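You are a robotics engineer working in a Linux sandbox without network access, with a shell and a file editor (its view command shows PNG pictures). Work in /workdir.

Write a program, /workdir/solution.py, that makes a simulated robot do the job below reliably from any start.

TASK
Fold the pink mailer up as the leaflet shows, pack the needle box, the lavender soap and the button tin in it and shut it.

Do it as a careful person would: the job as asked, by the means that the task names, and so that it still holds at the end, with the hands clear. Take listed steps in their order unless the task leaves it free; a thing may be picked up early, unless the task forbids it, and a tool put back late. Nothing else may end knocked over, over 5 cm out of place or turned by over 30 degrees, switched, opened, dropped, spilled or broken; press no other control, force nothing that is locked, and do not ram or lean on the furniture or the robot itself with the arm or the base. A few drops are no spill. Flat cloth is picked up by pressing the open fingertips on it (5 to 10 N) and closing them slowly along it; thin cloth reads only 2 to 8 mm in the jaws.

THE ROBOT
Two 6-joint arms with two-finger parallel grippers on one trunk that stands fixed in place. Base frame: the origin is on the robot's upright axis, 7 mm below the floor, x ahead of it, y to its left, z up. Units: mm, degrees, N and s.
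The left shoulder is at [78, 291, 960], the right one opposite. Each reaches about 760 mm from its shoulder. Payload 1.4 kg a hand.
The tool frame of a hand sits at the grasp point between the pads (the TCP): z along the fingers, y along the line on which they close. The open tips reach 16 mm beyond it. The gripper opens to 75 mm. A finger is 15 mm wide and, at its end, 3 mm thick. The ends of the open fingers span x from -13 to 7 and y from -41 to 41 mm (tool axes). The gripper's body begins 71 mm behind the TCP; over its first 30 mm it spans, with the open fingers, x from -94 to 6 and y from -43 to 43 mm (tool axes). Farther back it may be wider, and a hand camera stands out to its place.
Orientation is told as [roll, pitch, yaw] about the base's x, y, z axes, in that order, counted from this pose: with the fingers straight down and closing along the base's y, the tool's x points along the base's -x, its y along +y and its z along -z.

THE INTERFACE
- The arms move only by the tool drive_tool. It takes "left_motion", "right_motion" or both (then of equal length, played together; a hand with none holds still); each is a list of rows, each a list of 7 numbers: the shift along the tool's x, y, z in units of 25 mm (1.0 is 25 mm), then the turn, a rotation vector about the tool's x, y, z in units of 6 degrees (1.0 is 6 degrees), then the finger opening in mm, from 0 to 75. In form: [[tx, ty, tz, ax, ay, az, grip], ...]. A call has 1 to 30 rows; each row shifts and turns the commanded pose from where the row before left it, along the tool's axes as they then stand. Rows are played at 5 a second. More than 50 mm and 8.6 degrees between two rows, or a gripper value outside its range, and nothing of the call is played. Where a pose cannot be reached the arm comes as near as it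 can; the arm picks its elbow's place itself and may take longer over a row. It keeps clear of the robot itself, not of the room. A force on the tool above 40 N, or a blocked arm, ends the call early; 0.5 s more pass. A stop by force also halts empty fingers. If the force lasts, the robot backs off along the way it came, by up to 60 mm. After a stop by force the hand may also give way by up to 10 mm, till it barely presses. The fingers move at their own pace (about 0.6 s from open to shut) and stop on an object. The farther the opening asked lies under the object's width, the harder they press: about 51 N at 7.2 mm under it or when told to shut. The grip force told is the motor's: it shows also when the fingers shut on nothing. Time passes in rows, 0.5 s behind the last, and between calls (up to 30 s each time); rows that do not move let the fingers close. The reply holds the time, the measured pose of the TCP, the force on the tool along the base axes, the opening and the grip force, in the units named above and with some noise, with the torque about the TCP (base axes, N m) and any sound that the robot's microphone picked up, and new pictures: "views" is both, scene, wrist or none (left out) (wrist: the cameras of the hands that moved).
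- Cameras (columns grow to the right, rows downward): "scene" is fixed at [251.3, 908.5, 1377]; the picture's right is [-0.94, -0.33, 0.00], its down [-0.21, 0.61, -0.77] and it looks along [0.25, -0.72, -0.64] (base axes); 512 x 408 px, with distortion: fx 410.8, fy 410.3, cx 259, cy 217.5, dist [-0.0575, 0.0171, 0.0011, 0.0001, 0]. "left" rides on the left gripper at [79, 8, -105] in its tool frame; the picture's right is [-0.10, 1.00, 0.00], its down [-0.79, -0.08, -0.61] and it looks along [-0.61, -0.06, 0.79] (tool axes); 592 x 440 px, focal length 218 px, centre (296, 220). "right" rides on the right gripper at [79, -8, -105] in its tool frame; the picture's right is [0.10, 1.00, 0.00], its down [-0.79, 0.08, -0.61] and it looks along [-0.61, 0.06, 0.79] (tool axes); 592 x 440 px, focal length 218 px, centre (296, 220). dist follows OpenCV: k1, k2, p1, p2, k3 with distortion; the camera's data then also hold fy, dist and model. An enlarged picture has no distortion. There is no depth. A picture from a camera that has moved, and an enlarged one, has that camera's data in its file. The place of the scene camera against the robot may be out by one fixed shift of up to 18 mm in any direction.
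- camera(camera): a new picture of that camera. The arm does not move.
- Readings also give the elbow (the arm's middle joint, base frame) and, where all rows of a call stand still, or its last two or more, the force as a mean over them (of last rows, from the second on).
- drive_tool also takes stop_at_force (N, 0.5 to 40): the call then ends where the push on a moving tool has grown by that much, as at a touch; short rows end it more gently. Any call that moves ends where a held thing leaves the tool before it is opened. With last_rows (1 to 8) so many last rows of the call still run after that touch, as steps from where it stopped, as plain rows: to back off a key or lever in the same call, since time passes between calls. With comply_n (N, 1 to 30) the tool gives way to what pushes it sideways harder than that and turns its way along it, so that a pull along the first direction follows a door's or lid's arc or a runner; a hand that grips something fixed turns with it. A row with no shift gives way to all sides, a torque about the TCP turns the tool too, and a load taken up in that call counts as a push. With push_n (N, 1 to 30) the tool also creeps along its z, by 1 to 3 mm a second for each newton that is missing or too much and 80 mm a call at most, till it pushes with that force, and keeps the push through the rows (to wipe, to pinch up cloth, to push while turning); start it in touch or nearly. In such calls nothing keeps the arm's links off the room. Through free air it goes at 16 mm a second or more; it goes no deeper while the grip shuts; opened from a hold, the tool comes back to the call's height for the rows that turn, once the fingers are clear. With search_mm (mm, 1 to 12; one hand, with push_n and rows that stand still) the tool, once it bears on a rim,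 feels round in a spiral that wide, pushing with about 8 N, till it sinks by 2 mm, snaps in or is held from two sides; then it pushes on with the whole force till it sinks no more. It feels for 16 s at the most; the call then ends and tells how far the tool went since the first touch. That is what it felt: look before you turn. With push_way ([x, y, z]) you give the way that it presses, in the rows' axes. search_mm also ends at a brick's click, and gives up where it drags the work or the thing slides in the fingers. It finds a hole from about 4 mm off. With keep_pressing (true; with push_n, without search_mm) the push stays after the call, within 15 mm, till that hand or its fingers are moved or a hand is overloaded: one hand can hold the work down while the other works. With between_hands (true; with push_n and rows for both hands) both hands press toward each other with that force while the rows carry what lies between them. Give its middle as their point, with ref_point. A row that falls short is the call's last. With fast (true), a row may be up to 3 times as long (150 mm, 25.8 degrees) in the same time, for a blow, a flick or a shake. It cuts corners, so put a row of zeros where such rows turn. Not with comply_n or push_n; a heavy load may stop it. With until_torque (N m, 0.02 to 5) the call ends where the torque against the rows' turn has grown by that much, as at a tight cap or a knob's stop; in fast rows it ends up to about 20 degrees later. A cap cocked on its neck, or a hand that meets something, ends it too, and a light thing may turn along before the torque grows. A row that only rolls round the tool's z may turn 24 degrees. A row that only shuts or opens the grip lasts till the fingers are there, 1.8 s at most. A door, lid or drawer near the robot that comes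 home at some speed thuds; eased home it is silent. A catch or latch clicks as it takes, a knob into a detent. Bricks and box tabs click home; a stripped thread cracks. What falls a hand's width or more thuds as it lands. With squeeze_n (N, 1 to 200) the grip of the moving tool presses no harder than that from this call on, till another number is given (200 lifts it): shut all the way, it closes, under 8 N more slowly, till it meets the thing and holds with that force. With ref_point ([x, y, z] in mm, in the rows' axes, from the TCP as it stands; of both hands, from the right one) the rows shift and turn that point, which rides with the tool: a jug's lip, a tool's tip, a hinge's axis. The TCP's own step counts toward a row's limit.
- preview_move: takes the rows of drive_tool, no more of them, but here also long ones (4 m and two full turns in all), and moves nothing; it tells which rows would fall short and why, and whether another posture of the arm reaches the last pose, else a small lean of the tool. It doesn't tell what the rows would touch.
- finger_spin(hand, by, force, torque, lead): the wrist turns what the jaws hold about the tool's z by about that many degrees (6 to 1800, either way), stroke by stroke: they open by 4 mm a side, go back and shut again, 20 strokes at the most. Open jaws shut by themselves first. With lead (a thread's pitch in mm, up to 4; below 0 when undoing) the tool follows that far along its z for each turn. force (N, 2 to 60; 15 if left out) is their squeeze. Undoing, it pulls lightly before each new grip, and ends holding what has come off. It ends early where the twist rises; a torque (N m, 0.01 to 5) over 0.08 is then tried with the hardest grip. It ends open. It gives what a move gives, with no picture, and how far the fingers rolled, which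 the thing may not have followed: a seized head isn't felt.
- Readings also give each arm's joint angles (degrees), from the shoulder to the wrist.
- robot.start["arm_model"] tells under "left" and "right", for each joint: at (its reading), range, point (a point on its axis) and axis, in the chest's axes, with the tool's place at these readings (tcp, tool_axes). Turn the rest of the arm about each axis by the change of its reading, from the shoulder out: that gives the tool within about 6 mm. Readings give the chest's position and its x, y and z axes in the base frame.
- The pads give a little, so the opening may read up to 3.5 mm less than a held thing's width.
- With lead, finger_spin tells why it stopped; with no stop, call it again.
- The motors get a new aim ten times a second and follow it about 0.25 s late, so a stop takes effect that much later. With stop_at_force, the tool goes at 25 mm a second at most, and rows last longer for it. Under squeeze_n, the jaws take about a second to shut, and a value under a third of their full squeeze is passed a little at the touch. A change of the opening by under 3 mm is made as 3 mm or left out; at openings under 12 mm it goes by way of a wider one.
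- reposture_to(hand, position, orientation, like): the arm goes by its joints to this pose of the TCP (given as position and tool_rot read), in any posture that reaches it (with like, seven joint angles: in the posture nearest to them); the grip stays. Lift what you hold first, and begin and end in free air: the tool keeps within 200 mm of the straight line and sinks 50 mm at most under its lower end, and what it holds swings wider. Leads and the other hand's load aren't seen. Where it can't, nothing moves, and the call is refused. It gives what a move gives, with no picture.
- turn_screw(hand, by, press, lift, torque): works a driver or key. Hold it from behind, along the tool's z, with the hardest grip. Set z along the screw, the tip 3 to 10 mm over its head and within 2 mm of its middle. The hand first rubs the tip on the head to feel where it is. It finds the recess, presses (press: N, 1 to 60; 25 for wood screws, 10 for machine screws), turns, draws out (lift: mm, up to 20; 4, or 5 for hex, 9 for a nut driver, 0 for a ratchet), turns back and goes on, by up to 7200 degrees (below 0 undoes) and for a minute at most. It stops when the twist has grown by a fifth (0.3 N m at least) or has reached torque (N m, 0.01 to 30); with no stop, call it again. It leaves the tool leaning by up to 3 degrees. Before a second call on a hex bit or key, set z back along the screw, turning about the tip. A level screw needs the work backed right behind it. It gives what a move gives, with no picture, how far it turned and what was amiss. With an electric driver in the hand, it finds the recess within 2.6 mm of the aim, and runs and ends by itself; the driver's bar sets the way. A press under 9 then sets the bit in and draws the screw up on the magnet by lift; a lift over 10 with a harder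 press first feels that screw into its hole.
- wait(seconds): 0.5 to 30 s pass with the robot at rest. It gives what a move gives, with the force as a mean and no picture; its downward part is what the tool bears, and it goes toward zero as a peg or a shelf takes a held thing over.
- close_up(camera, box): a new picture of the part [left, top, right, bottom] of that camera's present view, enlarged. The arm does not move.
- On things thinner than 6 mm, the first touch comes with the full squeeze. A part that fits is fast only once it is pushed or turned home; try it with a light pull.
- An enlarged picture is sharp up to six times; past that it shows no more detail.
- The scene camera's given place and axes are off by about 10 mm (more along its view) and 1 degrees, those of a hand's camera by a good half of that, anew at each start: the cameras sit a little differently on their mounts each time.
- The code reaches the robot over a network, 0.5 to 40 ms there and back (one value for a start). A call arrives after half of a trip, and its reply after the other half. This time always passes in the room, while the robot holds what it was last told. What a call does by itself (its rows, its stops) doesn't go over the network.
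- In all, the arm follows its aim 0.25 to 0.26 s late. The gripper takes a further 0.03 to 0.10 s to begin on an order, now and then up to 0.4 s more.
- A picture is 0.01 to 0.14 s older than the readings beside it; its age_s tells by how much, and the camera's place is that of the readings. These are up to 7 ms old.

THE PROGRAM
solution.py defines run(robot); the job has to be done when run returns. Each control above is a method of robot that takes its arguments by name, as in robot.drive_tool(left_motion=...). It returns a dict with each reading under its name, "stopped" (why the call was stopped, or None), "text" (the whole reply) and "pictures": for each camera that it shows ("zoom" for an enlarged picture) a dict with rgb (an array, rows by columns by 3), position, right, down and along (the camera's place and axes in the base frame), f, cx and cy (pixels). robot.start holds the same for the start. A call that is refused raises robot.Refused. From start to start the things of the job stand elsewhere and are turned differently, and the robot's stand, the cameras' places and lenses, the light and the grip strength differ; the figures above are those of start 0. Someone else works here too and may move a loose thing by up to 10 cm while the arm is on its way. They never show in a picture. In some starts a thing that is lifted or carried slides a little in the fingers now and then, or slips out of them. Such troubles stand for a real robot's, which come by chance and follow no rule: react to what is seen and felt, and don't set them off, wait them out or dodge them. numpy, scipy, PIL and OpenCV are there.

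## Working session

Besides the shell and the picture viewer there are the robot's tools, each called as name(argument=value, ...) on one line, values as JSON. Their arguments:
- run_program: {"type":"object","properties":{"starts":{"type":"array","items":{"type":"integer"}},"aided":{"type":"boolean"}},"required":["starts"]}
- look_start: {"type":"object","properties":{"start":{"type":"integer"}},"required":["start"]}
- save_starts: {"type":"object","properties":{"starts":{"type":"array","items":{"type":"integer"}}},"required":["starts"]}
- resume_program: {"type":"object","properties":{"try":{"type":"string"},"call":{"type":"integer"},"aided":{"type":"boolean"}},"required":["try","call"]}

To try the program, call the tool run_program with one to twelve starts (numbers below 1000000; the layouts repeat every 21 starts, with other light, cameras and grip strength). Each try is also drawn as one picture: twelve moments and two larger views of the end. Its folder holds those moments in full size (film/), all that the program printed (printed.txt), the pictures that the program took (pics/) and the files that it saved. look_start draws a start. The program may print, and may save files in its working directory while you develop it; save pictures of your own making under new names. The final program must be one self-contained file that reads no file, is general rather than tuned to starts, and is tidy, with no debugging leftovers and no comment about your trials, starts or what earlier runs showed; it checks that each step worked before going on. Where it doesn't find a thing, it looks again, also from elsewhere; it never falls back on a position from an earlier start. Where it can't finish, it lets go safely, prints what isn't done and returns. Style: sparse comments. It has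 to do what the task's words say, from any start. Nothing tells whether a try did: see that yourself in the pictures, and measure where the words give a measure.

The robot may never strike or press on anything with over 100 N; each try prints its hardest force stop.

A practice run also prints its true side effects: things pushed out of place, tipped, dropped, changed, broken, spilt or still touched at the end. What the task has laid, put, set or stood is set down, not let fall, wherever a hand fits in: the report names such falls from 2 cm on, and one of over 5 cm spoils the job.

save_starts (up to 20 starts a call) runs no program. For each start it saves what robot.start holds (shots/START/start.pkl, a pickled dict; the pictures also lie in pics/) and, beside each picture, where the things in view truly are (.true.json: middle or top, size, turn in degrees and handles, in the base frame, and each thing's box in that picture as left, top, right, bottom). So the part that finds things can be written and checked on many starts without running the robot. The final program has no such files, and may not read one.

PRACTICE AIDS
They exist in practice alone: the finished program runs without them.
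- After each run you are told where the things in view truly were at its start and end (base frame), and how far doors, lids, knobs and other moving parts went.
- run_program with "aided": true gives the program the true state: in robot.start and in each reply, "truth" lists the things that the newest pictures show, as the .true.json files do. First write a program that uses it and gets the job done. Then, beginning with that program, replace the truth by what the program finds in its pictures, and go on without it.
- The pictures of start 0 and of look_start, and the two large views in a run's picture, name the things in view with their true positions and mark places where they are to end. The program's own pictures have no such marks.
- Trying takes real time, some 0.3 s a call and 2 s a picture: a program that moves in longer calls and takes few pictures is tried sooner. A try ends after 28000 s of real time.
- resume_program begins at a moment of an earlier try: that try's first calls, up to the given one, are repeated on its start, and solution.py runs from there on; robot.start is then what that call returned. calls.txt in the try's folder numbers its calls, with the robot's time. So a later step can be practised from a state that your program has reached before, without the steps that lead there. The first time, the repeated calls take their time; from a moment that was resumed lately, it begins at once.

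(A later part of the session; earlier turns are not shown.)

```bash
cd /workdir && cat src/30_model.py src/40_vision.py
```

```text
# ---------------------------------------------------------------- the mailer's shape

CARD = 2.8
HALF_LENGTH, HALF_DEPTH, HEIGHT = 98.4, 56.5, 73.0


def both_halves(half):
    return half + [(-u, v) for u, v in reversed(half)]


def cut_blank():
    """The panels of the flat blank, parents first: name -> (parent, point on the crease, its axis, outline)."""
    ear = [(95, 60), (144.5, 60), (148.4, 64), (148.4, 111.7), (123.3, 125.8), (95, 127.5)]
    wing = [(87, 132.7), (98.8, 134.3), (109, 138), (118, 143.2), (130.5, 153.3), (142, 165.4),
            (152.3, 179.5), (152.3, 210.7), (87, 234)]
    panels = {
        'floor': (None, (0, 0), X, both_halves([(98.4, -56.5), (98.4, 56.5)])),
        'front': ('floor', (0, -56.5), -X, both_halves([(4, -119), (9.7, -124), (11.3, -129.3),
                                                        (95, -129.3), (95, -56.5)])),
        'back': ('floor', (0, 56.5), X, both_halves([(95, 56.5), (95, 129.8)])),
        'lid': ('back', (0, 129.8), X, both_halves([(87, 129.8), (87, 239.4)])),
        'tuck': ('lid', (0, 239.4), X, both_halves([(83.3, 239.4), (83.3, 285), (82, 293), (76.5, 301.3),
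                                                    (69.5, 305.9), (61, 307.5)])),
    }
    for s in (-1, 1):
        for name, parent, crease, outline in (
                ('front ear', 'front', 95, [(u, -v) for u, v in reversed(ear)]),
                ('back ear', 'back', 95, ear),
                ('wing', 'lid', 87, wing),
                ('outer', 'floor', 98.4, [(98.4, -58), (171.4, -58), (171.4, 58), (98.4, 58)]),
                ('top', ('outer', s), 171.4, [(171.4, -54), (178.2, -54), (178.2, 54), (171.4, 54)]),
                ('inner', ('top', s), 178.2, [(178.2, -53.7), (251, -50.8), (251, -41), (254.3, -39),
                                              (254.3, -21), (251, -19), (251, 19), (254.3, 21),
                                              (254.3, 39), (251, 41), (251, 50.8), (178.2, 53.7)])):
            panels[name, s] = (parent, (s * crease, 0), -s * Y, [(s * u, v) for u, v in outline[::s]])
    return {name: (parent, vec(*pivot, 0), axis, np.array(outline, float))
            for name, (parent, pivot, axis, outline) in panels.items()}


PANELS = cut_blank()
NAMES = list(PANELS)
CREASES = NAMES[1:]


def edge_samples(spacing=5.0):
    """Points along the panels' outlines: panel number, place and outward way in the flat blank."""
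    samples = []
    for number, (_, _, _, outline) in enumerate(PANELS.values()):
        for a, b in zip(outline, np.roll(outline, -1, 0)):
            count = int(np.linalg.norm(b - a) / spacing)
            along = unit(b - a)
            samples += [(number, *(a + (b - a) * (i + 0.5) / count), 0, along[1], -along[0], 0)
                        for i in range(count)]
    samples = np.array(samples)
    return samples[:, 0].astype(int), samples[:, 1:4], samples[:, 4:]


def panel_chart():
    """The flat blank at 2 px/mm, each panel drawn with its number."""
    chart = np.full((1400, 1400), 255, np.uint8)
    for number, (_, _, _, outline) in enumerate(PANELS.values()):
        cv2.fillPoly(chart, [np.round(outline * 2 + 700).astype(np.int32)], number)
    return chart


EDGE_PANEL, EDGE_POINT, EDGE_OUTWARD = edge_samples()
CHART = panel_chart()
CHART_GAPS = np.array([ndimage.distance_transform_edt(CHART[::2, ::2] != number) for number in range(len(NAMES))],
                      np.float32)


class Mailer:
    """Where the mailer is and how far each crease is folded."""

    def __init__(self, state):
        self.state = np.array(state, float)  # x, y, z, yaw, roll about the front crease, the creases

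    @property
    def centre(self):
        return self.state[:3].copy()

    @property
    def table(self):
        return self.state[2] - CARD / 2

    @property
    def yaw(self):
        return self.state[3]

    @property
    def pose(self):
        return self.state[[0, 1, 3]]

    @property
    def axes(self):
        return turn(Z * self.yaw)

    def __getitem__(self, crease):
        return self.state[5 + CREASES.index(crease)]

    def __setitem__(self, crease, angle):
        self.state[5 + CREASES.index(crease)] = angle

    def folded(self, angles):
        copy = Mailer(self.state)
        for crease, angle in angles.items():
            copy[crease] = angle
        return copy

    def moved(self, x, y, yaw):
        return Mailer([x, y, self.state[2], yaw, *self.state[4:]])

    def rolled(self, angle):
        """The mailer with its front wall flat on the table and all the rest raised about that crease."""
        copy = self.folded({'front': angle})
        copy.state[4] = angle
        return copy

    def at(self, u, v, w):
        return self.centre + self.axes @ vec(u, v, w)

    def way(self, u, v, w=0):
        return self.axes @ vec(u, v, w)

    def local(self, point):
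        return (point - self.centre) @ self.axes

    def placements(self):
        """For each panel, the turn and the shift that take it from the flat blank to its place."""
        turns = [self.axes @ turn(X * self.state[4])]
        shifts = [self.at(0, -HALF_DEPTH, 0) + HALF_DEPTH * turns[0][:, 1]]
        for name, angle in zip(CREASES, self.state[5:]):
            parent, pivot, axis, _ = PANELS[name]
            i, fold = NAMES.index(parent), turn(axis * angle)
            turns.append(turns[i] @ fold)
            shifts.append(shifts[i] + turns[i] @ (pivot - fold @ pivot))
        return np.array(turns), np.array(shifts)

    def on(self, panel, u, v, w=0):
        """Where a point of the flat blank is now, and its panel's axes."""
        turns, shifts = self.placements()
        i = NAMES.index(panel)
        return shifts[i] + turns[i] @ vec(u, v, w), turns[i]

    def cast(self, eye, rays):
        """How far along each ray each panel is met (inf where it is missed)."""
        reach = np.full((len(NAMES), len(rays)), np.inf)
        for number, (axes, shift) in enumerate(zip(*self.placements())):
            start, way = (eye - shift) @ axes, rays @ axes
            far = -start[2] / np.where(abs(way[:, 2]) < 1e-9, 1e-9, way[:, 2])
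            spot = np.clip((start[:2] + way[:, :2] * far[:, None]) * 2 + 700.5, 0, 1399).astype(int)
            met = (far > 0) & (CHART[spot[:, 1], spot[:, 0]] == number)
            reach[number, met] = far[met]
        return reach

    def distance(self, points, skip=()):
        """How far points are from the card."""
        least = np.full(points.shape[:-1], 86, np.float32)
        for name, gaps, axes, shift in zip(NAMES, CHART_GAPS, *self.placements()):
            if name not in skip:
                height = abs(points @ axes[:, 2] - shift @ axes[:, 2])
                near = height < least
                u, v = np.clip((points[near] - shift) @ axes[:, :2] + 350.5, 0, 699).astype(int).T
                least[near] = np.minimum(least[near], np.hypot(gaps[v, u], height[near]))
        return least - CARD / 2


class Thing:
    """One of the things to pack: its size, its place in the mailer, its colour and where it was last seen."""

    def __init__(self, name, size, slot, colour):
        self.name, self.size, self.slot, self.colour = name, vec(*size), slot, colour
        self.round = size[0] == size[1]
        self.middle, self.yaw, self.packed = None, 0.0, False
        rim = [heading(angle) for angle in range(0, 360, 15)] if self.round else [X + Y, X - Y, Y - X, -X - Y]
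        self.corners = np.vstack([rim + Z, rim - Z]) * self.size / 2

    @property
    def axes(self):
        return turn(Z * self.yaw)


def things_to_pack():
    def green(pink, warm, bright):
        return (pink < -0.38) & (warm > -0.15) & (bright > 3.1)

    def purple(pink, warm, bright):
        return (pink > 0.3) & (pink - 1.5 * warm > 0.32) & (bright > 3.5)

    def blue(pink, warm, bright):
        return (warm < -0.18) & (abs(pink) < 0.25) & (bright - warm > 3.7)

    return [Thing('needle box', (85, 45, 16), (-55.5, 5), green), Thing('lavender soap', (75, 50, 17), (53, 5), purple),
            Thing('button tin', (51, 51, 17), (-2.5, 0), blue)]

# ---------------------------------------------------------------- seeing

class View:
    """A picture with its camera."""

    def __init__(self, picture, rig, arm=None):
        self.arm, self.rig = arm, rig
        self.rgb = np.asarray(picture['rgb'])
        self.size = vec(self.rgb.shape[1], self.rgb.shape[0])
        self.f = vec(picture['f'], picture.get('fy', picture['f']))
        self.middle = vec(picture['cx'], picture['cy']) - 0.5
        if 'dist' in picture:
            lens = np.array([[self.f[0], 0, self.middle[0]], [0, self.f[1], self.middle[1]], [0, 0, 1]])
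            self.rgb = cv2.undistort(self.rgb, lens, np.asarray(picture['dist'], float))
        axes = Rotation.from_matrix(np.array([picture[k] for k in ('right', 'down', 'along')]).T).as_matrix()
        self.told = np.array(picture['position'], float), axes
        self.postures = {each: each.q.copy() for each in rig.arms}
        self.widths = [each.width for each in rig.arms]
        if arm:
            if not hasattr(arm, 'camera'):
                tip, tool = arm.reading
                arm.camera = (self.told[0] - tip) @ tool, tool.T @ axes
            tool = axes @ arm.camera[1].T
            self.postures[arm] = solve(arm.side, self.told[0] - tool @ arm.camera[0], tool)[0]
        red, green, blue = np.moveaxis(np.log(cv2.GaussianBlur(self.rgb.astype(np.float32), (0, 0), 0.8) + 4), 2, 0)
        self.tones = np.dstack([red + blue - 2 * green, red - blue, red])  # pinkness, warmth, brightness
        self.place()

    def place(self, slip=np.zeros(6)):
        """Work out the camera's true pose; slip is a further small shift and turn of it."""
        if self.arm:
            point, axes, _ = chain(self.arm.side, self.postures[self.arm] + self.arm.offsets)
            self.hand = point + slip[:3], turn(slip[3:]) @ axes
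            self.eye = self.hand[0] + self.hand[1] @ (self.arm.camera[0] + self.arm.mount[:3])
            self.axes = self.hand[1] @ turn(self.arm.mount[3:]) @ self.arm.camera[1]
        else:
            mount = self.rig.scene_mount + slip * 0.3
            self.eye, self.axes = self.told[0] + mount[:3], turn(mount[3:]) @ self.told[1]

    def project(self, points):
        seen = (points - self.eye) @ self.axes
        return seen[..., :2] / np.maximum(seen[..., 2:], 1e-3) * self.f + self.middle

    def rays(self, pixels):
        flat = (np.asarray(pixels, float) - self.middle) / self.f
        return np.concatenate([flat, np.ones(flat.shape[:-1] + (1,))], -1) @ self.axes.T

    def ground(self, pixels, height):
        rays = self.rays(pixels)
        return self.eye + rays * (height - self.eye[2]) / np.minimum(rays[..., 2:], -1e-3)

    def within(self, pixels, margin=2):
        return ((pixels >= margin) & (pixels <= self.size - 1 - margin)).all(-1)

    def sample(self, pixels):
        """The tones at a two-dimensional array of pixels."""
        pixels = np.clip(pixels, -9, 2000).astype(np.float32)
        return cv2.remap(self.tones, pixels[..., 0], pixels[..., 1], cv2.INTER_LINEAR,
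                         borderMode=cv2.BORDER_REPLICATE)

    def robot(self):
        """Where the robot's own parts are in the picture."""
        mask = np.zeros(self.rgb.shape[:2], np.uint8)
        for (arm, q), width in zip(self.postures.items(), self.widths):
            own = arm is self.arm
            rims = (balls(arm.side, q + arm.offsets, width)[:, None]
                    + (BALL_RADIUS[:, None, None] + (2 if own else 9)) * (self.axes[:, :2] @ COMPASS[:, ::3]).T)
            for part in np.split(rims, BALL_GROUPS)[:3 if own else None]:
                part = part[(part - self.eye) @ self.axes[:, 2] > 15]
                if len(part):
                    cv2.fillConvexPoly(mask, cv2.convexHull(self.project(part).astype(np.int32)), 1)
        return mask

    def clear(self, pixels):
        """Which pixels lie in the picture and are not covered by the robot."""
        columns, rows = np.moveaxis(np.clip(pixels + 0.5, 0, self.size - 1).astype(int), -1, 0)
        return self.within(pixels) & (self.robot[rows, columns] == 0)


def is_pink(tones):
    return (tones[..., 0] > 0.18) & (tones[..., 0] < 0.75) & (tones[..., 1] < 0.7) & (tones[..., 2] > 4.3)


def is_wood(tones):
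    return (tones[..., 0] < 0.03) & (tones[..., 1] > 0.15) & (tones[..., 2] > 4.4)


def fingertips(view):
    """The pixels of the two open fingers' ends."""
    found = []
    for x, y in view.project(view.hand[0] + (TIP_MARKS - TIP) @ view.hand[1].T).astype(int):
        patch = view.rgb[y - 30:y + 45, x - 36:x + 36].max(2).astype(np.float32)
        patch = cv2.resize(cv2.GaussianBlur(patch, (0, 0), 0.6), None, fx=4, fy=4, interpolation=cv2.INTER_CUBIC)
        dark, light = np.percentile(patch[-60:], 10), np.median(patch[:150])
        labels = ndimage.label(ndimage.binary_opening(patch < (dark + light) / 2, np.ones((7, 7))))[0]
        if light < dark + 50 or not labels[-1].any():
            return None
        rows, columns = np.nonzero(labels == np.bincount(labels[-1][labels[-1] > 0]).argmax())
        end = rows <= rows.min() + 6
        found.append([(columns[end].mean() + 0.5) / 4 - 0.5 + x - 36, rows.min() / 4 - 0.5 + y - 30])
    return np.array(found)


def match_edges(view, mailer, reach):
    """Pair the mailer's outline with pink edges up to reach mm away: panel, flat point, pixel, normal."""
    turns, shifts = mailer.placements()
    turns, shifts = turns[EDGE_PANEL], shifts[EDGE_PANEL]
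    points = shifts + np.einsum('nij,nj->ni', turns, EDGE_POINT)
    outward, face = np.einsum('nij,nj->ni', turns, EDGE_OUTWARD), turns[:, :, 2]
    pixels = view.project(points)
    along = view.project(points + np.cross(face, outward)) - pixels
    normal = along[:, ::-1] * [1, -1] / (np.linalg.norm(along, axis=1, keepdims=True) + 1e-9)
    normal *= np.sign(((view.project(points + outward) - pixels) * normal).sum(1, keepdims=True))
    rim = CARD / 2 * np.sign(((view.project(points + face) - pixels) * normal).sum(1, keepdims=True))
    pixels = view.project(points + face * rim)
    depth = (points - view.eye) @ view.axes[:, 2]
    scale = view.f[0] / np.maximum(depth, 1)
    use = np.nonzero((depth > 30) & view.clear(pixels))[0]
    for gap in (1.0, 4.0):
        beside = pixels[use] + normal[use] * np.maximum(gap * scale[use, None], gap * 0.75)
        use = use[np.isinf(mailer.cast(view.eye, view.rays(beside))).all(0)]
    if not len(use):
        return use, np.zeros((0, 3)), np.zeros((0, 2)), np.zeros((0, 2)), use
    span = np.clip(reach * scale[use], 2.5, 70)
    steps = np.arange(-int(span.max()) - 4, int(span.max()) + 5)
    line = pixels[use, None] + normal[use, None] * steps[:, None]
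    tones = view.sample(line)
    level = tones[..., 0] - 0.12
    edge = ((level[:, 3:-4] > 0) & (level[:, 4:-3] <= 0) & is_pink(tones)[:, :-7] & is_wood(tones)[:, 7:]
            & (tones[:, 7:, 2] > tones[:, :-7, 2] - 0.6) & view.within(line)[:, 7:])
    away = np.where(edge, abs(steps[3:-4] + 0.5), np.inf)
    best, good = away.argmin(1) + 3, away.min(1) <= span
    before, after = level[good, best[good]], level[good, best[good] + 1]
    hit = use[good]
    found = pixels[hit] + normal[hit] * (steps[best[good]] + before / (before - after))[:, None]
    return EDGE_PANEL[hit], EDGE_POINT[hit] + Z * rim[hit], found, normal[hit], EDGE_PANEL[use]


def edge_errors(view, placements, match):
    panel, flat, found, normal, _ = match
    points = placements[1][panel] + np.einsum('nij,nj->ni', placements[0][panel], flat)
    return ((view.project(points) - found) * normal).sum(1)


def improve(errors, values, prior, spread, tolerance):
    """Robust Gauss-Newton steps on pixel errors, held to a prior; returns the values and their spread."""
    free = np.nonzero(spread)[0]
    base = errors(values)
    slope = np.stack([errors(values + 0.02 * np.eye(len(values))[i]) - base for i in free], 1) / 0.02
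    hold, step = np.diag(spread[free] ** -2.0), np.zeros(len(free))
    for _ in range(5):
        weight = 0.25 / (tolerance ** 2 + (base + slope @ step) ** 2)
        normal = slope.T @ (slope * weight[:, None]) + hold
        step = np.linalg.solve(normal, hold @ (prior - values)[free] - slope.T @ (base * weight))
    values, spread = values.copy(), spread.copy()
    values[free] += step
    spread[free] = np.sqrt(np.diag(np.linalg.inv(normal)))
    errors(values)
    return values, spread


def table_grid(height, cell):
    x, y = np.meshgrid(np.arange(0, 1000, cell), np.arange(-750, 850, cell), indexing='ij')
    return np.dstack([x, y, np.full(x.shape, height)]).astype(float)


def find_blank(views, height, cell=8):
    """Search the whole table for the flat blank; returns it and the share of it that was seen."""
    grid = table_grid(height, cell)
    votes = np.zeros(grid.shape[:2], np.float32)
    for view in views:
        pixels = view.project(grid)
        tones = view.sample(pixels)
        votes += view.within(pixels) * (is_pink(tones).astype(np.float32) - is_wood(tones))
    half = 330 // cell
    votes = np.pad(np.clip(votes, -1, 1), half)
    around = np.dstack(np.meshgrid(*[np.arange(-half, half + 1) * cell] * 2, indexing='ij'))
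    best = (-np.inf, None)
    for yaw in range(-270, 90, 3):
        spot = np.clip(around @ turn(Z * yaw)[:2, :2] * 2 + 700, 0, 1399).astype(int)
        shape = CHART[spot[..., 1], spot[..., 0]] < 255
        pattern = 2.0 * shape - ndimage.binary_dilation(shape, iterations=3)
        _, score, _, (j, i) = cv2.minMaxLoc(cv2.matchTemplate(votes, pattern.astype(np.float32), cv2.TM_CCORR))
        if score / abs(pattern).sum() > best[0]:
            best = score / abs(pattern).sum(), Mailer([*grid[i, j], yaw, 0] + [0] * len(CREASES))
    return best[1], best[0]


def calibrate(rig, views, blank):
    """Fit the joints' offsets, the cameras' mounts and the flat blank's place to pictures of the blank."""
    marks = {}
    for arm in rig.arms:
        own = [view for view in views if view.arm is arm]
        seen = [tips for tips in map(fingertips, own) if tips is not None]
        if not seen:
            raise Trouble(f'the {arm.side} camera does not show its fingertips')
        marks[own[0]] = np.median(seen, 0)

    def apply(values):
        blank.state[:4], rig.scene_mount = values[:4], values[4:10]
        for arm, part in zip(rig.arms, values[10:].reshape(2, 2, 6)):
            arm.offsets, arm.mount = part
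        for view in views:
            view.place()

    def errors(values):
        apply(values)
        placements = blank.placements()
        tips = [(view.project(view.hand[0] + (TIP_MARKS - TIP) @ view.hand[1].T) - pixels).ravel()
                for view, pixels in marks.items()]
        return np.concatenate(tips * 150 + [edge_errors(view, placements, match) * min(1, 400 / view.f[0])
                                            for view, match in zip(views, matches)])

    prior = np.r_[blank.state[:4], np.zeros(30)]
    spread = np.r_[30, 30, 12, 5, [12] * 3, [1] * 3, ([0.6] * 3 + [1.2] * 2 + [2] + [4] * 3 + [0.5] * 3) * 2] / 3
    values = prior
    for reach in (0, 40, 40, 25, 25, 15, 10, 6, 6):
        matches = [match_edges(view, blank, reach) for view in views] if reach else []
        values = improve(errors, values, prior, spread, max(reach / 5, 1.5))[0]
    return np.median(abs(errors(values)[1200:])), sum(len(m[0]) for m in matches) / sum(len(m[4]) for m in matches)


def track(views, mailer, spread, reaches=(20, 12, 6, 4)):
    """Fit the mailer's state to some pictures, given how far each value may be off; returns the new spread."""
    size = len(mailer.state)

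    def errors(values):
        mailer.state = values[:size].copy()
        placements = mailer.placements()
        for i, slip in enumerate(values[size:].reshape(-1, 6)):
            if (slip != slips[i]).any():
                slips[i] = slip
                views[i].place(slip)
        return np.concatenate([edge_errors(view, placements, match) for view, match in zip(views, matches)])

    slips = np.zeros((len(views), 6))
    for view in views:
        view.place()
    values = prior = np.r_[mailer.state, slips.ravel()]
    spread = np.r_[spread, ([1.3] * 3 + [0.3] * 3) * len(views)]
    for reach in reaches:
        matches = [match_edges(view, mailer, reach) for view in views]
        values, left = improve(errors, values, prior, spread, max(reach / 5, 0.8))
    return left[:size]
```

```bash
cd /workdir && cat src/42_table.py src/45_plan.py src/50_survey.py
```

```text
# ---------------------------------------------------------------- the table and the things on it

CELL, BOARD = 4, 8.0
COMPASS = np.array([heading(angle)[:2] for angle in range(0, 360, 15)]).T


def box_distance(points, middle, half, axes=np.eye(3)):
    return np.linalg.norm(np.maximum(abs((points - middle) @ axes) - half, 0), axis=-1)


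def cells(points):
    return tuple(np.moveaxis(np.clip((points[..., :2] + [0, 750]) / CELL + 0.5, 0, [249, 399]).astype(int), -1, 0))


class Table:
    """The table top: where it ends, where the low board lies on it and where anything tall stands."""

    def __init__(self, views, blank, things):
        self.height, self.things = blank.table, things
        grid, shades = table_grid(self.height, CELL), []
        for view in views:
            pixels = view.project(grid)
            tones, clear = view.sample(pixels), view.clear(pixels)
            if (clear & is_wood(tones)).sum() > 2000:
                tones -= np.median(tones[clear & is_wood(tones)], 0)
                shades.append(np.ma.array(tones[..., :2], mask=np.dstack([~clear | (tones[..., 2] < -0.7)] * 2)))
        pink, warm = np.moveaxis(cv2.medianBlur(np.ma.median(np.ma.stack(shades), 0).filled(1), 5), 2, 0)
        wood, covered = (abs(pink) < 0.06) & (abs(warm - 0.05) < 0.12), blank.distance(grid) < 12
        middle = (grid[..., 0] < 480) & (abs(grid[..., 1] - 150) < 400) & ~covered
        self.offset, self.inward = front_edge(grid[middle], wood[middle])
        top = self.inland(grid) > 12
        near = np.zeros_like(top)
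        for thing in things:
            thing.middle = brightest_spot(thing, views, grid[top & (grid[..., 0] < 800)] + (BOARD + 9) * Z)
            near |= np.linalg.norm(grid - thing.middle, axis=2) < 125
        taken = ndimage.binary_opening(top & ~wood & ~covered, iterations=4)
        self.low, self.tall = (CELL * ndimage.distance_transform_edt(~chart) - 2 for chart in (
            taken, ndimage.binary_opening(taken & ~near & (grid[..., 0] > 600), iterations=4)))

    def inland(self, points):
        return points @ self.inward - self.offset

    def room(self, points):
        """How far points are from everything on the table but the mailer."""
        index = cells(points)
        gaps = np.hypot(self.low[index], np.maximum(points[..., 2] - self.height - BOARD, 0))
        for thing in self.things:
            if not thing.packed:
                gaps = np.minimum(gaps, box_distance(points, thing.middle, thing.size / 2, thing.axes))
        return np.minimum(gaps, self.tall[index])

    def lack(self, mailer, poses):
        """By how many mm the mailer would lack room, or a stand for its floor, in each of some poses."""
        def placed(points):
            return points @ np.swapaxes(spin(Z, poses[..., 2]), -1, -2) + poses[..., None, :] * [1, 1, 0]

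        turns, shifts = (each[EDGE_PANEL[::5]] for each in mailer.moved(0, 0, 0).placements())
        outline = shifts + np.einsum('nij,nj->ni', turns, EDGE_POINT[::5])
        feet = np.array([(u, v, 0) for u in (-80, 80) for v in (-50, 50)])
        return np.maximum(15 - self.room(placed(outline)).min(-1), 20 - self.inland(placed(feet)).min(-1))


def front_edge(spots, wood):
    """The line that best parts the wood from what lies before it: its offset and the way across it."""
    lines = []
    for way in map(heading, range(-35, 36)):
        counts, marks = np.histogram(spots @ way, 200, (-200, 600), weights=2.0 * wood - 1)
        lines += zip(np.cumsum(counts), marks[1:], itertools.repeat(way))
    return min(lines, key=lambda line: line[0])[1:]


def brightest_spot(thing, views, spots):
    """Of some spots, the one round which a thing's colour is seen the most."""
    votes = np.zeros((250, 400))
    for view in views:
        pixels = view.project(spots)
        seen = view.within(pixels)
        columns, rows = pixels[seen].round().astype(int).T
        votes[cells(spots[seen])] += thing.colour(*view.tones[rows, columns].T)
    return spots[ndimage.gaussian_filter(votes, 5)[cells(spots)].argmax()]


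def outline_of(thing, view, within):
    """How far the patch of a thing's colour near its last place reaches in each direction of a picture."""
    mask = cv2.morphologyEx(thing.colour(*np.moveaxis(view.tones, 2, 0)).astype(np.uint8), cv2.MORPH_CLOSE, np.ones((5, 5)))
    best = 0.45, None
    for contour in cv2.findContours(mask, cv2.RETR_EXTERNAL, cv2.CHAIN_APPROX_SIMPLE)[0]:
        pixels = cv2.convexHull(contour)[:, 0]
        ground = view.ground(pixels, thing.middle[2])
        share = cv2.contourArea(ground[:, :2].astype(np.float32)) / thing.size[:2].prod()
        if best[0] < share < 2.2 and np.linalg.norm(ground.mean(0) - thing.middle) < within and view.within(pixels).all():
            best = share, (pixels @ COMPASS).max(0) + 1.6
    return best[1]


def locate(thing, views, within):
    """Fit a thing's place to the pictures that show it whole and near its last place; returns whether any did."""
    def fit(outlines, spread):
        def errors(values):
            corners = values[:3] + thing.corners @ turn(Z * values[3]).T
            return np.concatenate([(view.project(corners) @ COMPASS).max(0) - reach for view, reach in outlines])

        view, reach = outlines[0]
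        fits = [np.r_[view.ground(COMPASS @ reach / 12, thing.middle[2]), yaw] for yaw in range(0, 180, 15)]
        values = prior = min(fits, key=lambda each: abs(errors(each)).sum())
        for _ in range(4):
            values = improve(errors, values, prior, vec(30, 30, spread, 0 if thing.round else 30), 1.0)[0]
        return values, np.std(errors(values)) < 1 + view.f[0] / np.linalg.norm(values[:3] - view.eye)

    outlines = [(view, outline_of(thing, view, within)) for view in views]
    outlines = [each for each in outlines if each[1] is not None and fit([each], 0)[1]]
    if outlines:
        values = fit(outlines, 1.5)[0]
        thing.middle, thing.yaw = values[:3], values[3]
    return bool(outlines)

# ---------------------------------------------------------------- keeping clear

def hand_balls():
    """Balls that fill the shut hand: place from the fingertips, radius, finger (-1, 0, 1) and room wanted."""
    balls = []
    for finger in (-1, 1):
        for back, radius, across in ((3, 1.5, [0]), (6, 1.7, [-1]), (9, 2, [-2]), (13, 2.4, [-11, -4, 3]),
                                     (18, 2.8, [-18, -7, 3]), (25, 3.5, [-26, -12, 2]), (34, 5, [-34, -17, 1]),
                                     (45, 7, [-42, -22, -1]), (58, 10, [-58, -32, -4]), (73, 12, [-79, -42, -5])):
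            balls += [(x, finger * radius, -back, radius, finger, min(back * 0.2 - 0.5, 10)) for x in across]
    balls += [(x, y, -92, 14, 0, 10) for x in (-80, -55, -30, -5) for y in (-29, 0, 29)]
    balls += [(-42, 0, -back, 32, 0, 12) for back in (125, 155)]
    balls += [(x, 0, -128, 10, 0, 10) for x in (10, 30, 50)] + [(84, 0, -131, 23, 0, 10)]
    return np.array(balls, float)


def all_attitudes():
    leans = [turn(heading(around) * tilt) for tilt in range(0, 101, 10)
             for around in np.linspace(0, 360, max(4 * round(6.4 * sin(tilt) + 0.45), 1), endpoint=False)]
    return (np.array(leans)[:, None] @ DOWN @ spin(Z, np.arange(0, 360, 15))).reshape(-1, 3, 3)


def pinching(normal, play=(0,)):
    """Attitudes that close along a way, give or take some degrees of tilt."""
    first = np.roll(attitude(normal, Z + 0.001 * X), -1, 1)
    both = np.array([first, first @ spin(Z, 180)])
    return (both[:, None, None] @ spin(Y, np.arange(0, 360, 5))[:, None] @ spin(X, vec(*play))).reshape(-1, 3, 3)


HAND, PALM_EDGE = hand_balls(), vec(8, 0, -87)
BALL_RADIUS = np.r_[HAND[:, 3], 34, 40, 54, 52, 50, 48, 47, 47, 42, 42, 42, 50]
BALL_ROOM = np.r_[HAND[:, 5], [14] * 12]
BALL_GROUPS = [24, 48, 62, 66, 68, 74]  # finger, finger, palm, camera, wrist, forearm, upper arm
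BULKY, COARSE = BALL_RADIUS > 6, (BALL_RADIUS > 11) | (BALL_RADIUS < 1.6)
ATTITUDES = all_attitudes()
PLATE = vec(60, 0, 873), vec(125, 425, 22)


def balls(side, q, grip):
    tip, axes, joints = chain(side, q)
    hand = tip[..., None, :] + (HAND[:, :3] + np.outer(HAND[:, 4], Y) * grip / 2) @ np.swapaxes(axes, -1, -2)
    (shoulder, _), (elbow, across), (cuff, _), (wrist, motor) = joints[1:5]
    crook = elbow + 0.06 * (cuff - elbow) + 0.22 * np.cross(cuff - elbow, across)
    links = [wrist, wrist + 64 * motor, *np.linspace(crook, cuff, 6), *np.linspace(shoulder, elbow, 5)[1:]]
    return np.concatenate([hand, np.stack(links, -2)], -2)


def leaning(side, q, push):
    """The posture to command for a push: the robot keeps that one, too, clear of itself."""
    return q + np.degrees(torques(side, q, push) / STIFFNESS) * (1 + GEAR_LOSS)


def sweep(arm, path):
    """The arm's balls along a path, as it goes and as it is commanded."""
    postures = []
    for point in (point for point in path if 'alone' not in point):
        for q in point['q'], leaning(arm.side, point['q'], point.get('push', 0 * Z)):
            if not postures or span(np.array(postures), q).min() > 4:
                postures.append(q)
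    return list(balls(arm.side, np.array(postures), 20))


def jostling(points, others):
    """By how many mm an arm's balls are too near to the robot's plate or to the other arm's."""
    points, radius = points[..., COARSE, :], BALL_RADIUS[COARSE]
    gaps = box_distance(points, *PLATE) + 6
    for other in others:
        apart = distance.cdist(other[COARSE], points.reshape(-1, 3)) - radius[:, None]
        gaps = np.minimum(gaps, apart.min(0).reshape(gaps.shape))
    return (20 + radius - gaps).max(-1) * 1.5


class Planner:
    """Finds postures and paths that keep the hands clear of the mailer, the table's things and each other."""

    def __init__(self, rig, table):
        self.rig, self.table = rig, table
        self.chance = np.random.default_rng(0)

    def body(self, arm):
        return [balls(arm.side, solve(arm.side, *pose)[0], arm.grip) for pose in (arm.aim, arm.command)]

    def crowding(self, arm, q, grip, shapes, others, touch=(), least=0):
        """By how many mm each posture lacks the room it wants."""
        points = balls(arm.side, q, grip)
        gaps = np.minimum(points[..., 2] - self.table.height + 2, self.table.room(points))
        for shape in shapes:
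            gaps = np.minimum(gaps, shape.distance(points, touch))
            if touch:
                gaps[..., BULKY] = np.minimum(gaps[..., BULKY], shape.distance(points[..., BULKY, :]) + 8)
        gaps[..., 0] -= arm.load
        return np.maximum((np.maximum(BALL_ROOM, least) + BALL_RADIUS - gaps).max(-1), jostling(points, others))

    def hindrance(self, arm, q, grip, point, others):
        """The cost of some postures at a stroke's point, from the room they lack and from how far they yield."""
        shapes = [] if 'hug' in point else [point['shape'], *point.get('later', ())]
        lack = self.crowding(arm, q + arm.offsets, grip, shapes, others, point.get('touch', ()), point.get('room', 0))
        cost = np.zeros(len(q))
        fair = lack < 14
        if 'push' in point and fair.any():
            command = leaning(arm.side, q[fair], point['push'])
            lack[fair] = np.maximum(lack[fair], jostling(balls(arm.side, command, grip), others))
            over = np.maximum(np.maximum(JOINT_LOW - command, command - JOINT_HIGH) + 2, 0).sum(1)
            cost[fair] = (span(command, q[fair]) / 8) ** 2 + over ** 2
        return cost + np.maximum(lack, 0) ** 2 / 2

    def stroke(self, arm, points, others=(), limit=90):
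        """Choose the hand's attitude at each point of a stroke; returns its cost and its waypoints.

        A point names at (a place, or a function of the attitudes) and the mailer's shape by then. It may
        name the attitudes allowed (options), a cost of them (wish) and the panels that the fingers may touch.
        """
        layers, grip = [], 0
        for point in points:
            grip = point.get('grip', grip)
            axes = point.get('options', point['shape'].axes @ ATTITUDES)
            cost = point.get('wish', lambda _: 0)(axes) + np.zeros(len(axes))
            axes, cost = axes[cost < 25], cost[cost < 25]
            at = point['at'](axes) if callable(point['at']) else np.tile(point['at'], (len(axes), 1))
            q, slack = arm.joints_for(at, axes)
            cost += point.get('toll', 0) + 3 / np.maximum(slack - 2, 0.1) + (q[:, 4] / 75) ** 8 + ('wary' in point) * beyond(-slack, -9, 2.5)
            borne = (at[:, 2] > self.table.height + 5) | (self.table.inland(at) > 15)
            at, axes, q, cost = (values[borne & (slack > 3.5)] for values in (at, axes, q, cost))
            before = np.zeros(len(q), int)
            if layers:
                _, last_axes, last_q, last_cost, _ = layers[-1]
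                last_axes = point.get('turned', np.eye(3)) @ last_axes
                change = 12 * point.get('steady', 1) * (3 - axes.reshape(-1, 9) @ last_axes.reshape(-1, 9).T)
                change += last_cost + 99 * (abs(q[:, 5:] - last_q[:, 5]) > point.get('roll', 70))
                before, cost = change.argmin(1), cost + change.min(1)
            order, enough = np.argsort(cost), limit
            for first in range(0, len(order), 100):
                batch = order[first:first + 100]
                if cost[batch[0]] < enough:
                    cost[batch] += self.hindrance(arm, q[batch], grip, point, () if 'alone' in point else others)
                    enough = min(enough, cost[batch].min() + (0.01 if point is points[-1] else 20))
            if not (cost < enough).any():
                return np.inf, None
            layers.append([values[cost < enough] for values in (at, axes, q + arm.offsets, cost, before)])
        path, index = [], layers[-1][3].argmin()
        for point, (at, axes, q, _, before) in zip(points[::-1], layers[::-1]):
            path.insert(0, dict(point, at=at[index], axes=axes[index], q=q[index]))
            index = before[index]
        return layers[-1][3].min(), path

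    def route(self, arm, goal, mailer, grip=None):
        """Waypoints through free air from the arm's aim to a posture."""
        ends, others = np.array([solve(arm.side, *arm.aim)[0], goal]), self.body(self.rig.other(arm))
        grip = arm.grip if grip is None else grip
        tight = self.crowding(arm, ends, grip, [mailer], others, least=10)

        def free(a, b):
            q = np.linspace(a, b, int(span(a, b).max() / 1.6) + 2)
            allowed = np.maximum((tight + 1 - span(q[..., None, :], ends) / 2).max(-1), -3) + leeway
            return (self.crowding(arm, q, grip, [mailer], others, least=10) <= allowed).all(0)

        for leeway in 0, 7:
            stops, trail = [ends[0]], self.connect(arm.side, ends, free)
            if trail:
                break
        else:
            raise Trouble('a hand finds no free way')
        while trail:
            reached = max(i for i, stop in enumerate(trail) if i == 0 or free(stops[-1], stop))
            stops, trail = stops + [trail[reached]], trail[reached + 1:]
        postures = np.vstack([np.linspace(a, b, int(span(a, b) / 6.5) + 2)[1:] for a, b in zip(stops, stops[1:])])
        tips, tools, _ = chain(arm.side, postures)
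        steps = np.clip(tips[:, 2] - self.table.height, 6, 22 if arm.load else 45)
        return ([dict(grip=grip, rows=4)] * int(abs(grip - arm.grip) > 10)
                + [dict(at=at, axes=axes, step=step, push=0 * Z, grip=grip) for at, axes, step in zip(tips, tools, steps)])

    def connect(self, side, ends, free):
        """Grow a tree of free moves from each end till they meet; returns the postures after the first."""
        trees = [[[end]] for end in ends]
        for growth in range(45):
            tips = [np.array([branch[-1] for branch in tree]) for tree in trees]
            gaps = span(tips[0][:, None], tips[1])
            lengths = gaps + span(tips[0], ends[0])[:, None] + span(tips[1], ends[1])
            order = np.argsort(lengths if growth < 2 else gaps * self.chance.uniform(0.4, 1, gaps.shape), axis=None)
            for first in range(0, min(len(order), 60 if growth < 2 else 6), 6):
                near, far = np.unravel_index(order[first:first + 6], gaps.shape)
                for i in np.nonzero(free(tips[0][near], tips[1][far]))[0]:
                    return trees[0][near[i]][1:] + trees[1][far[i]][::-1]
            for tree, nodes in zip(trees, tips):
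                parents, grown = self.sprouts(nodes, ends) if growth else sidesteps(side, nodes[0])
                tree += [tree[parents[i]] + [grown[i]] for i in np.nonzero(free(nodes[parents], grown))[0][:10]]
        return None

    def sprouts(self, nodes, ends):
        lures = ends.mean(0) + [0, -15, 0, 0, 0, 0] + self.chance.normal(0, [25, 20, 25, 35, 35, 45], (25, 6))
        lures = np.clip(lures, np.maximum(JOINT_LOW + 6, [-180, -180, 35, -180, -180, -180]), JOINT_HIGH - 6)
        parents = span(lures[:, None], nodes).argmin(1)
        share = self.chance.uniform(4, 22, 25) / span(lures, nodes[parents])
        return parents, nodes[parents] + (lures - nodes[parents]) * np.minimum(share, 1)[:, None]


def sidesteps(side, q):
    """A posture, and those with the hand drawn back, raised or shifted from it without being turned."""
    tip, axes, _ = chain(side, q)
    shifts = [0 * Z, -50 * axes[:, 2], -100 * axes[:, 2], 45 * Z, 100 * Z,
              *[90 * heading(angle) + 20 * Z for angle in range(90, 271, 45)]]
    postures, slack = solve(side, tip + np.array(shifts), np.tile(axes, (len(shifts), 1, 1)))
    postures = postures[slack >= min(slack[0], 5)]
    return np.zeros(len(postures), int), postures


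def span(a, b):
    """The length of a move between two postures, in weighted degrees."""
    return np.linalg.norm((a - b) * [1.3, 1.2, 1.1, 0.9, 0.9, 0.9], axis=-1)


# ---------------------------------------------------------------- getting to know the place

USUAL_TABLE = 742.0
EYE, GAZE = vec(81, 0, -121), vec(-0.4, 0, 0.92)
PARKED = {'left': vec(25, 5, 95, 70, 0, 0), 'right': vec(-25, 5, 95, 70, 0, 0)}


def by_joints(arm, q):
    """Waypoints from the arm's aim to a posture, straight in its joints."""
    start = solve(arm.side, *arm.aim)[0]
    count = int(abs((q - start) * [2, 2, 2, 1.2, 1.2, 1]).max() / 5.5) + 2
    return [dict(zip(('at', 'axes'), chain(arm.side, each)[:2]), step=40) for each in np.linspace(start, q, count)[1:]]


def lookouts(arm, target, count):
    """Postures, as unlike as can be, from which the hand's camera looks down on a target."""
    swing = np.clip(bearing(target - SHOULDER[arm.side]), -45, 45)
    q = np.random.default_rng(0).uniform([swing - 45, -10, 40, 0, -40, -95], [swing + 45, 60, 125, 82, 40, 95], (30000, 6))
    tip, axes, joints = chain(arm.side, q)
    eye, gaze = tip + axes @ EYE, axes @ GAZE
    safe = ((gaze[:, 2] < -0.6) & (abs(tip[:, 2] - target[2] - 215) < 85) & (eye[:, 2] - target[2] > 200)
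            & (abs(np.stack([tip, eye])[..., 0] - 385) < 155).all(0) & (joints[4][0][:, 0] < 540)
            & (tip[:, 1] * np.sign(SHOULDER[arm.side][1]) > -120))
    miss = np.linalg.norm(eye + gaze * (target[2] - eye[:, 2:]) / gaze[:, 2:] - target, axis=1)[safe]
    found = q[safe][np.argsort(np.maximum(miss, 90), kind='stable')[:120]]
    chosen = [found[0]]
    while len(chosen) < count:
        gaps = np.linalg.norm((found[:, None] - chosen) * [1.5, 1.5, 1, 1, 1, 0.5], axis=2)
        chosen.append(found[gaps.min(1).argmax()])
    return sorted(chosen, key=lambda each: each[5])


def tour(rig, arm, postures):
    """Take a picture from each of some postures, learning on the way how the joints lag."""
    views, ways, errors = [], [], []
    for q in postures:
        rig.move(arm, *by_joints(arm, q), dict(rows=2))
        ways.append(arm.way)
        errors.append(arm.joints_for(*arm.aim)[0] - arm.q)
        views.append(rig.view(arm))
    arm.lag += (np.array(ways) * errors).sum(0) / (len(ways) + 3)
    arm.sag += np.sum(errors, 0) / (len(ways) + 5)
    rig.move(arm, *by_joints(arm, PARKED[arm.side]))
    return views


def survey(rig, blank, things, count):
    """Calibrate both arms and all cameras on the flat blank, and chart the table round it."""
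    views = [rig.view()]
    for arm in rig.arms:
        views += tour(rig, arm, lookouts(arm, blank.at(0, 60, 0), count))
    postures = [arm.joints_for(*arm.aim)[0] for arm in rig.arms]
    print('   calibrate %.2f %.2f' % calibrate(rig, views, blank))  # DEBUG
    for arm, q in zip(rig.arms, postures):
        arm.aim = chain(arm.side, q + arm.offsets)[:2]
    Table(views, blank, things)
    for x, y in np.median([thing.middle[:2] for thing in things], 0), (500, -100), (400, -400), (450, 450):
        arm = rig.left if y > 200 else rig.right
        views += tour(rig, arm, lookouts(arm, vec(x, y, blank.table), 3))
        table = Table(views, blank, things)
        if all([locate(thing, views[2 * count + 1:], 60) for thing in things]):
            table.views = views  # DEBUG
            return table
    raise Trouble('not all three things are to be seen')
```

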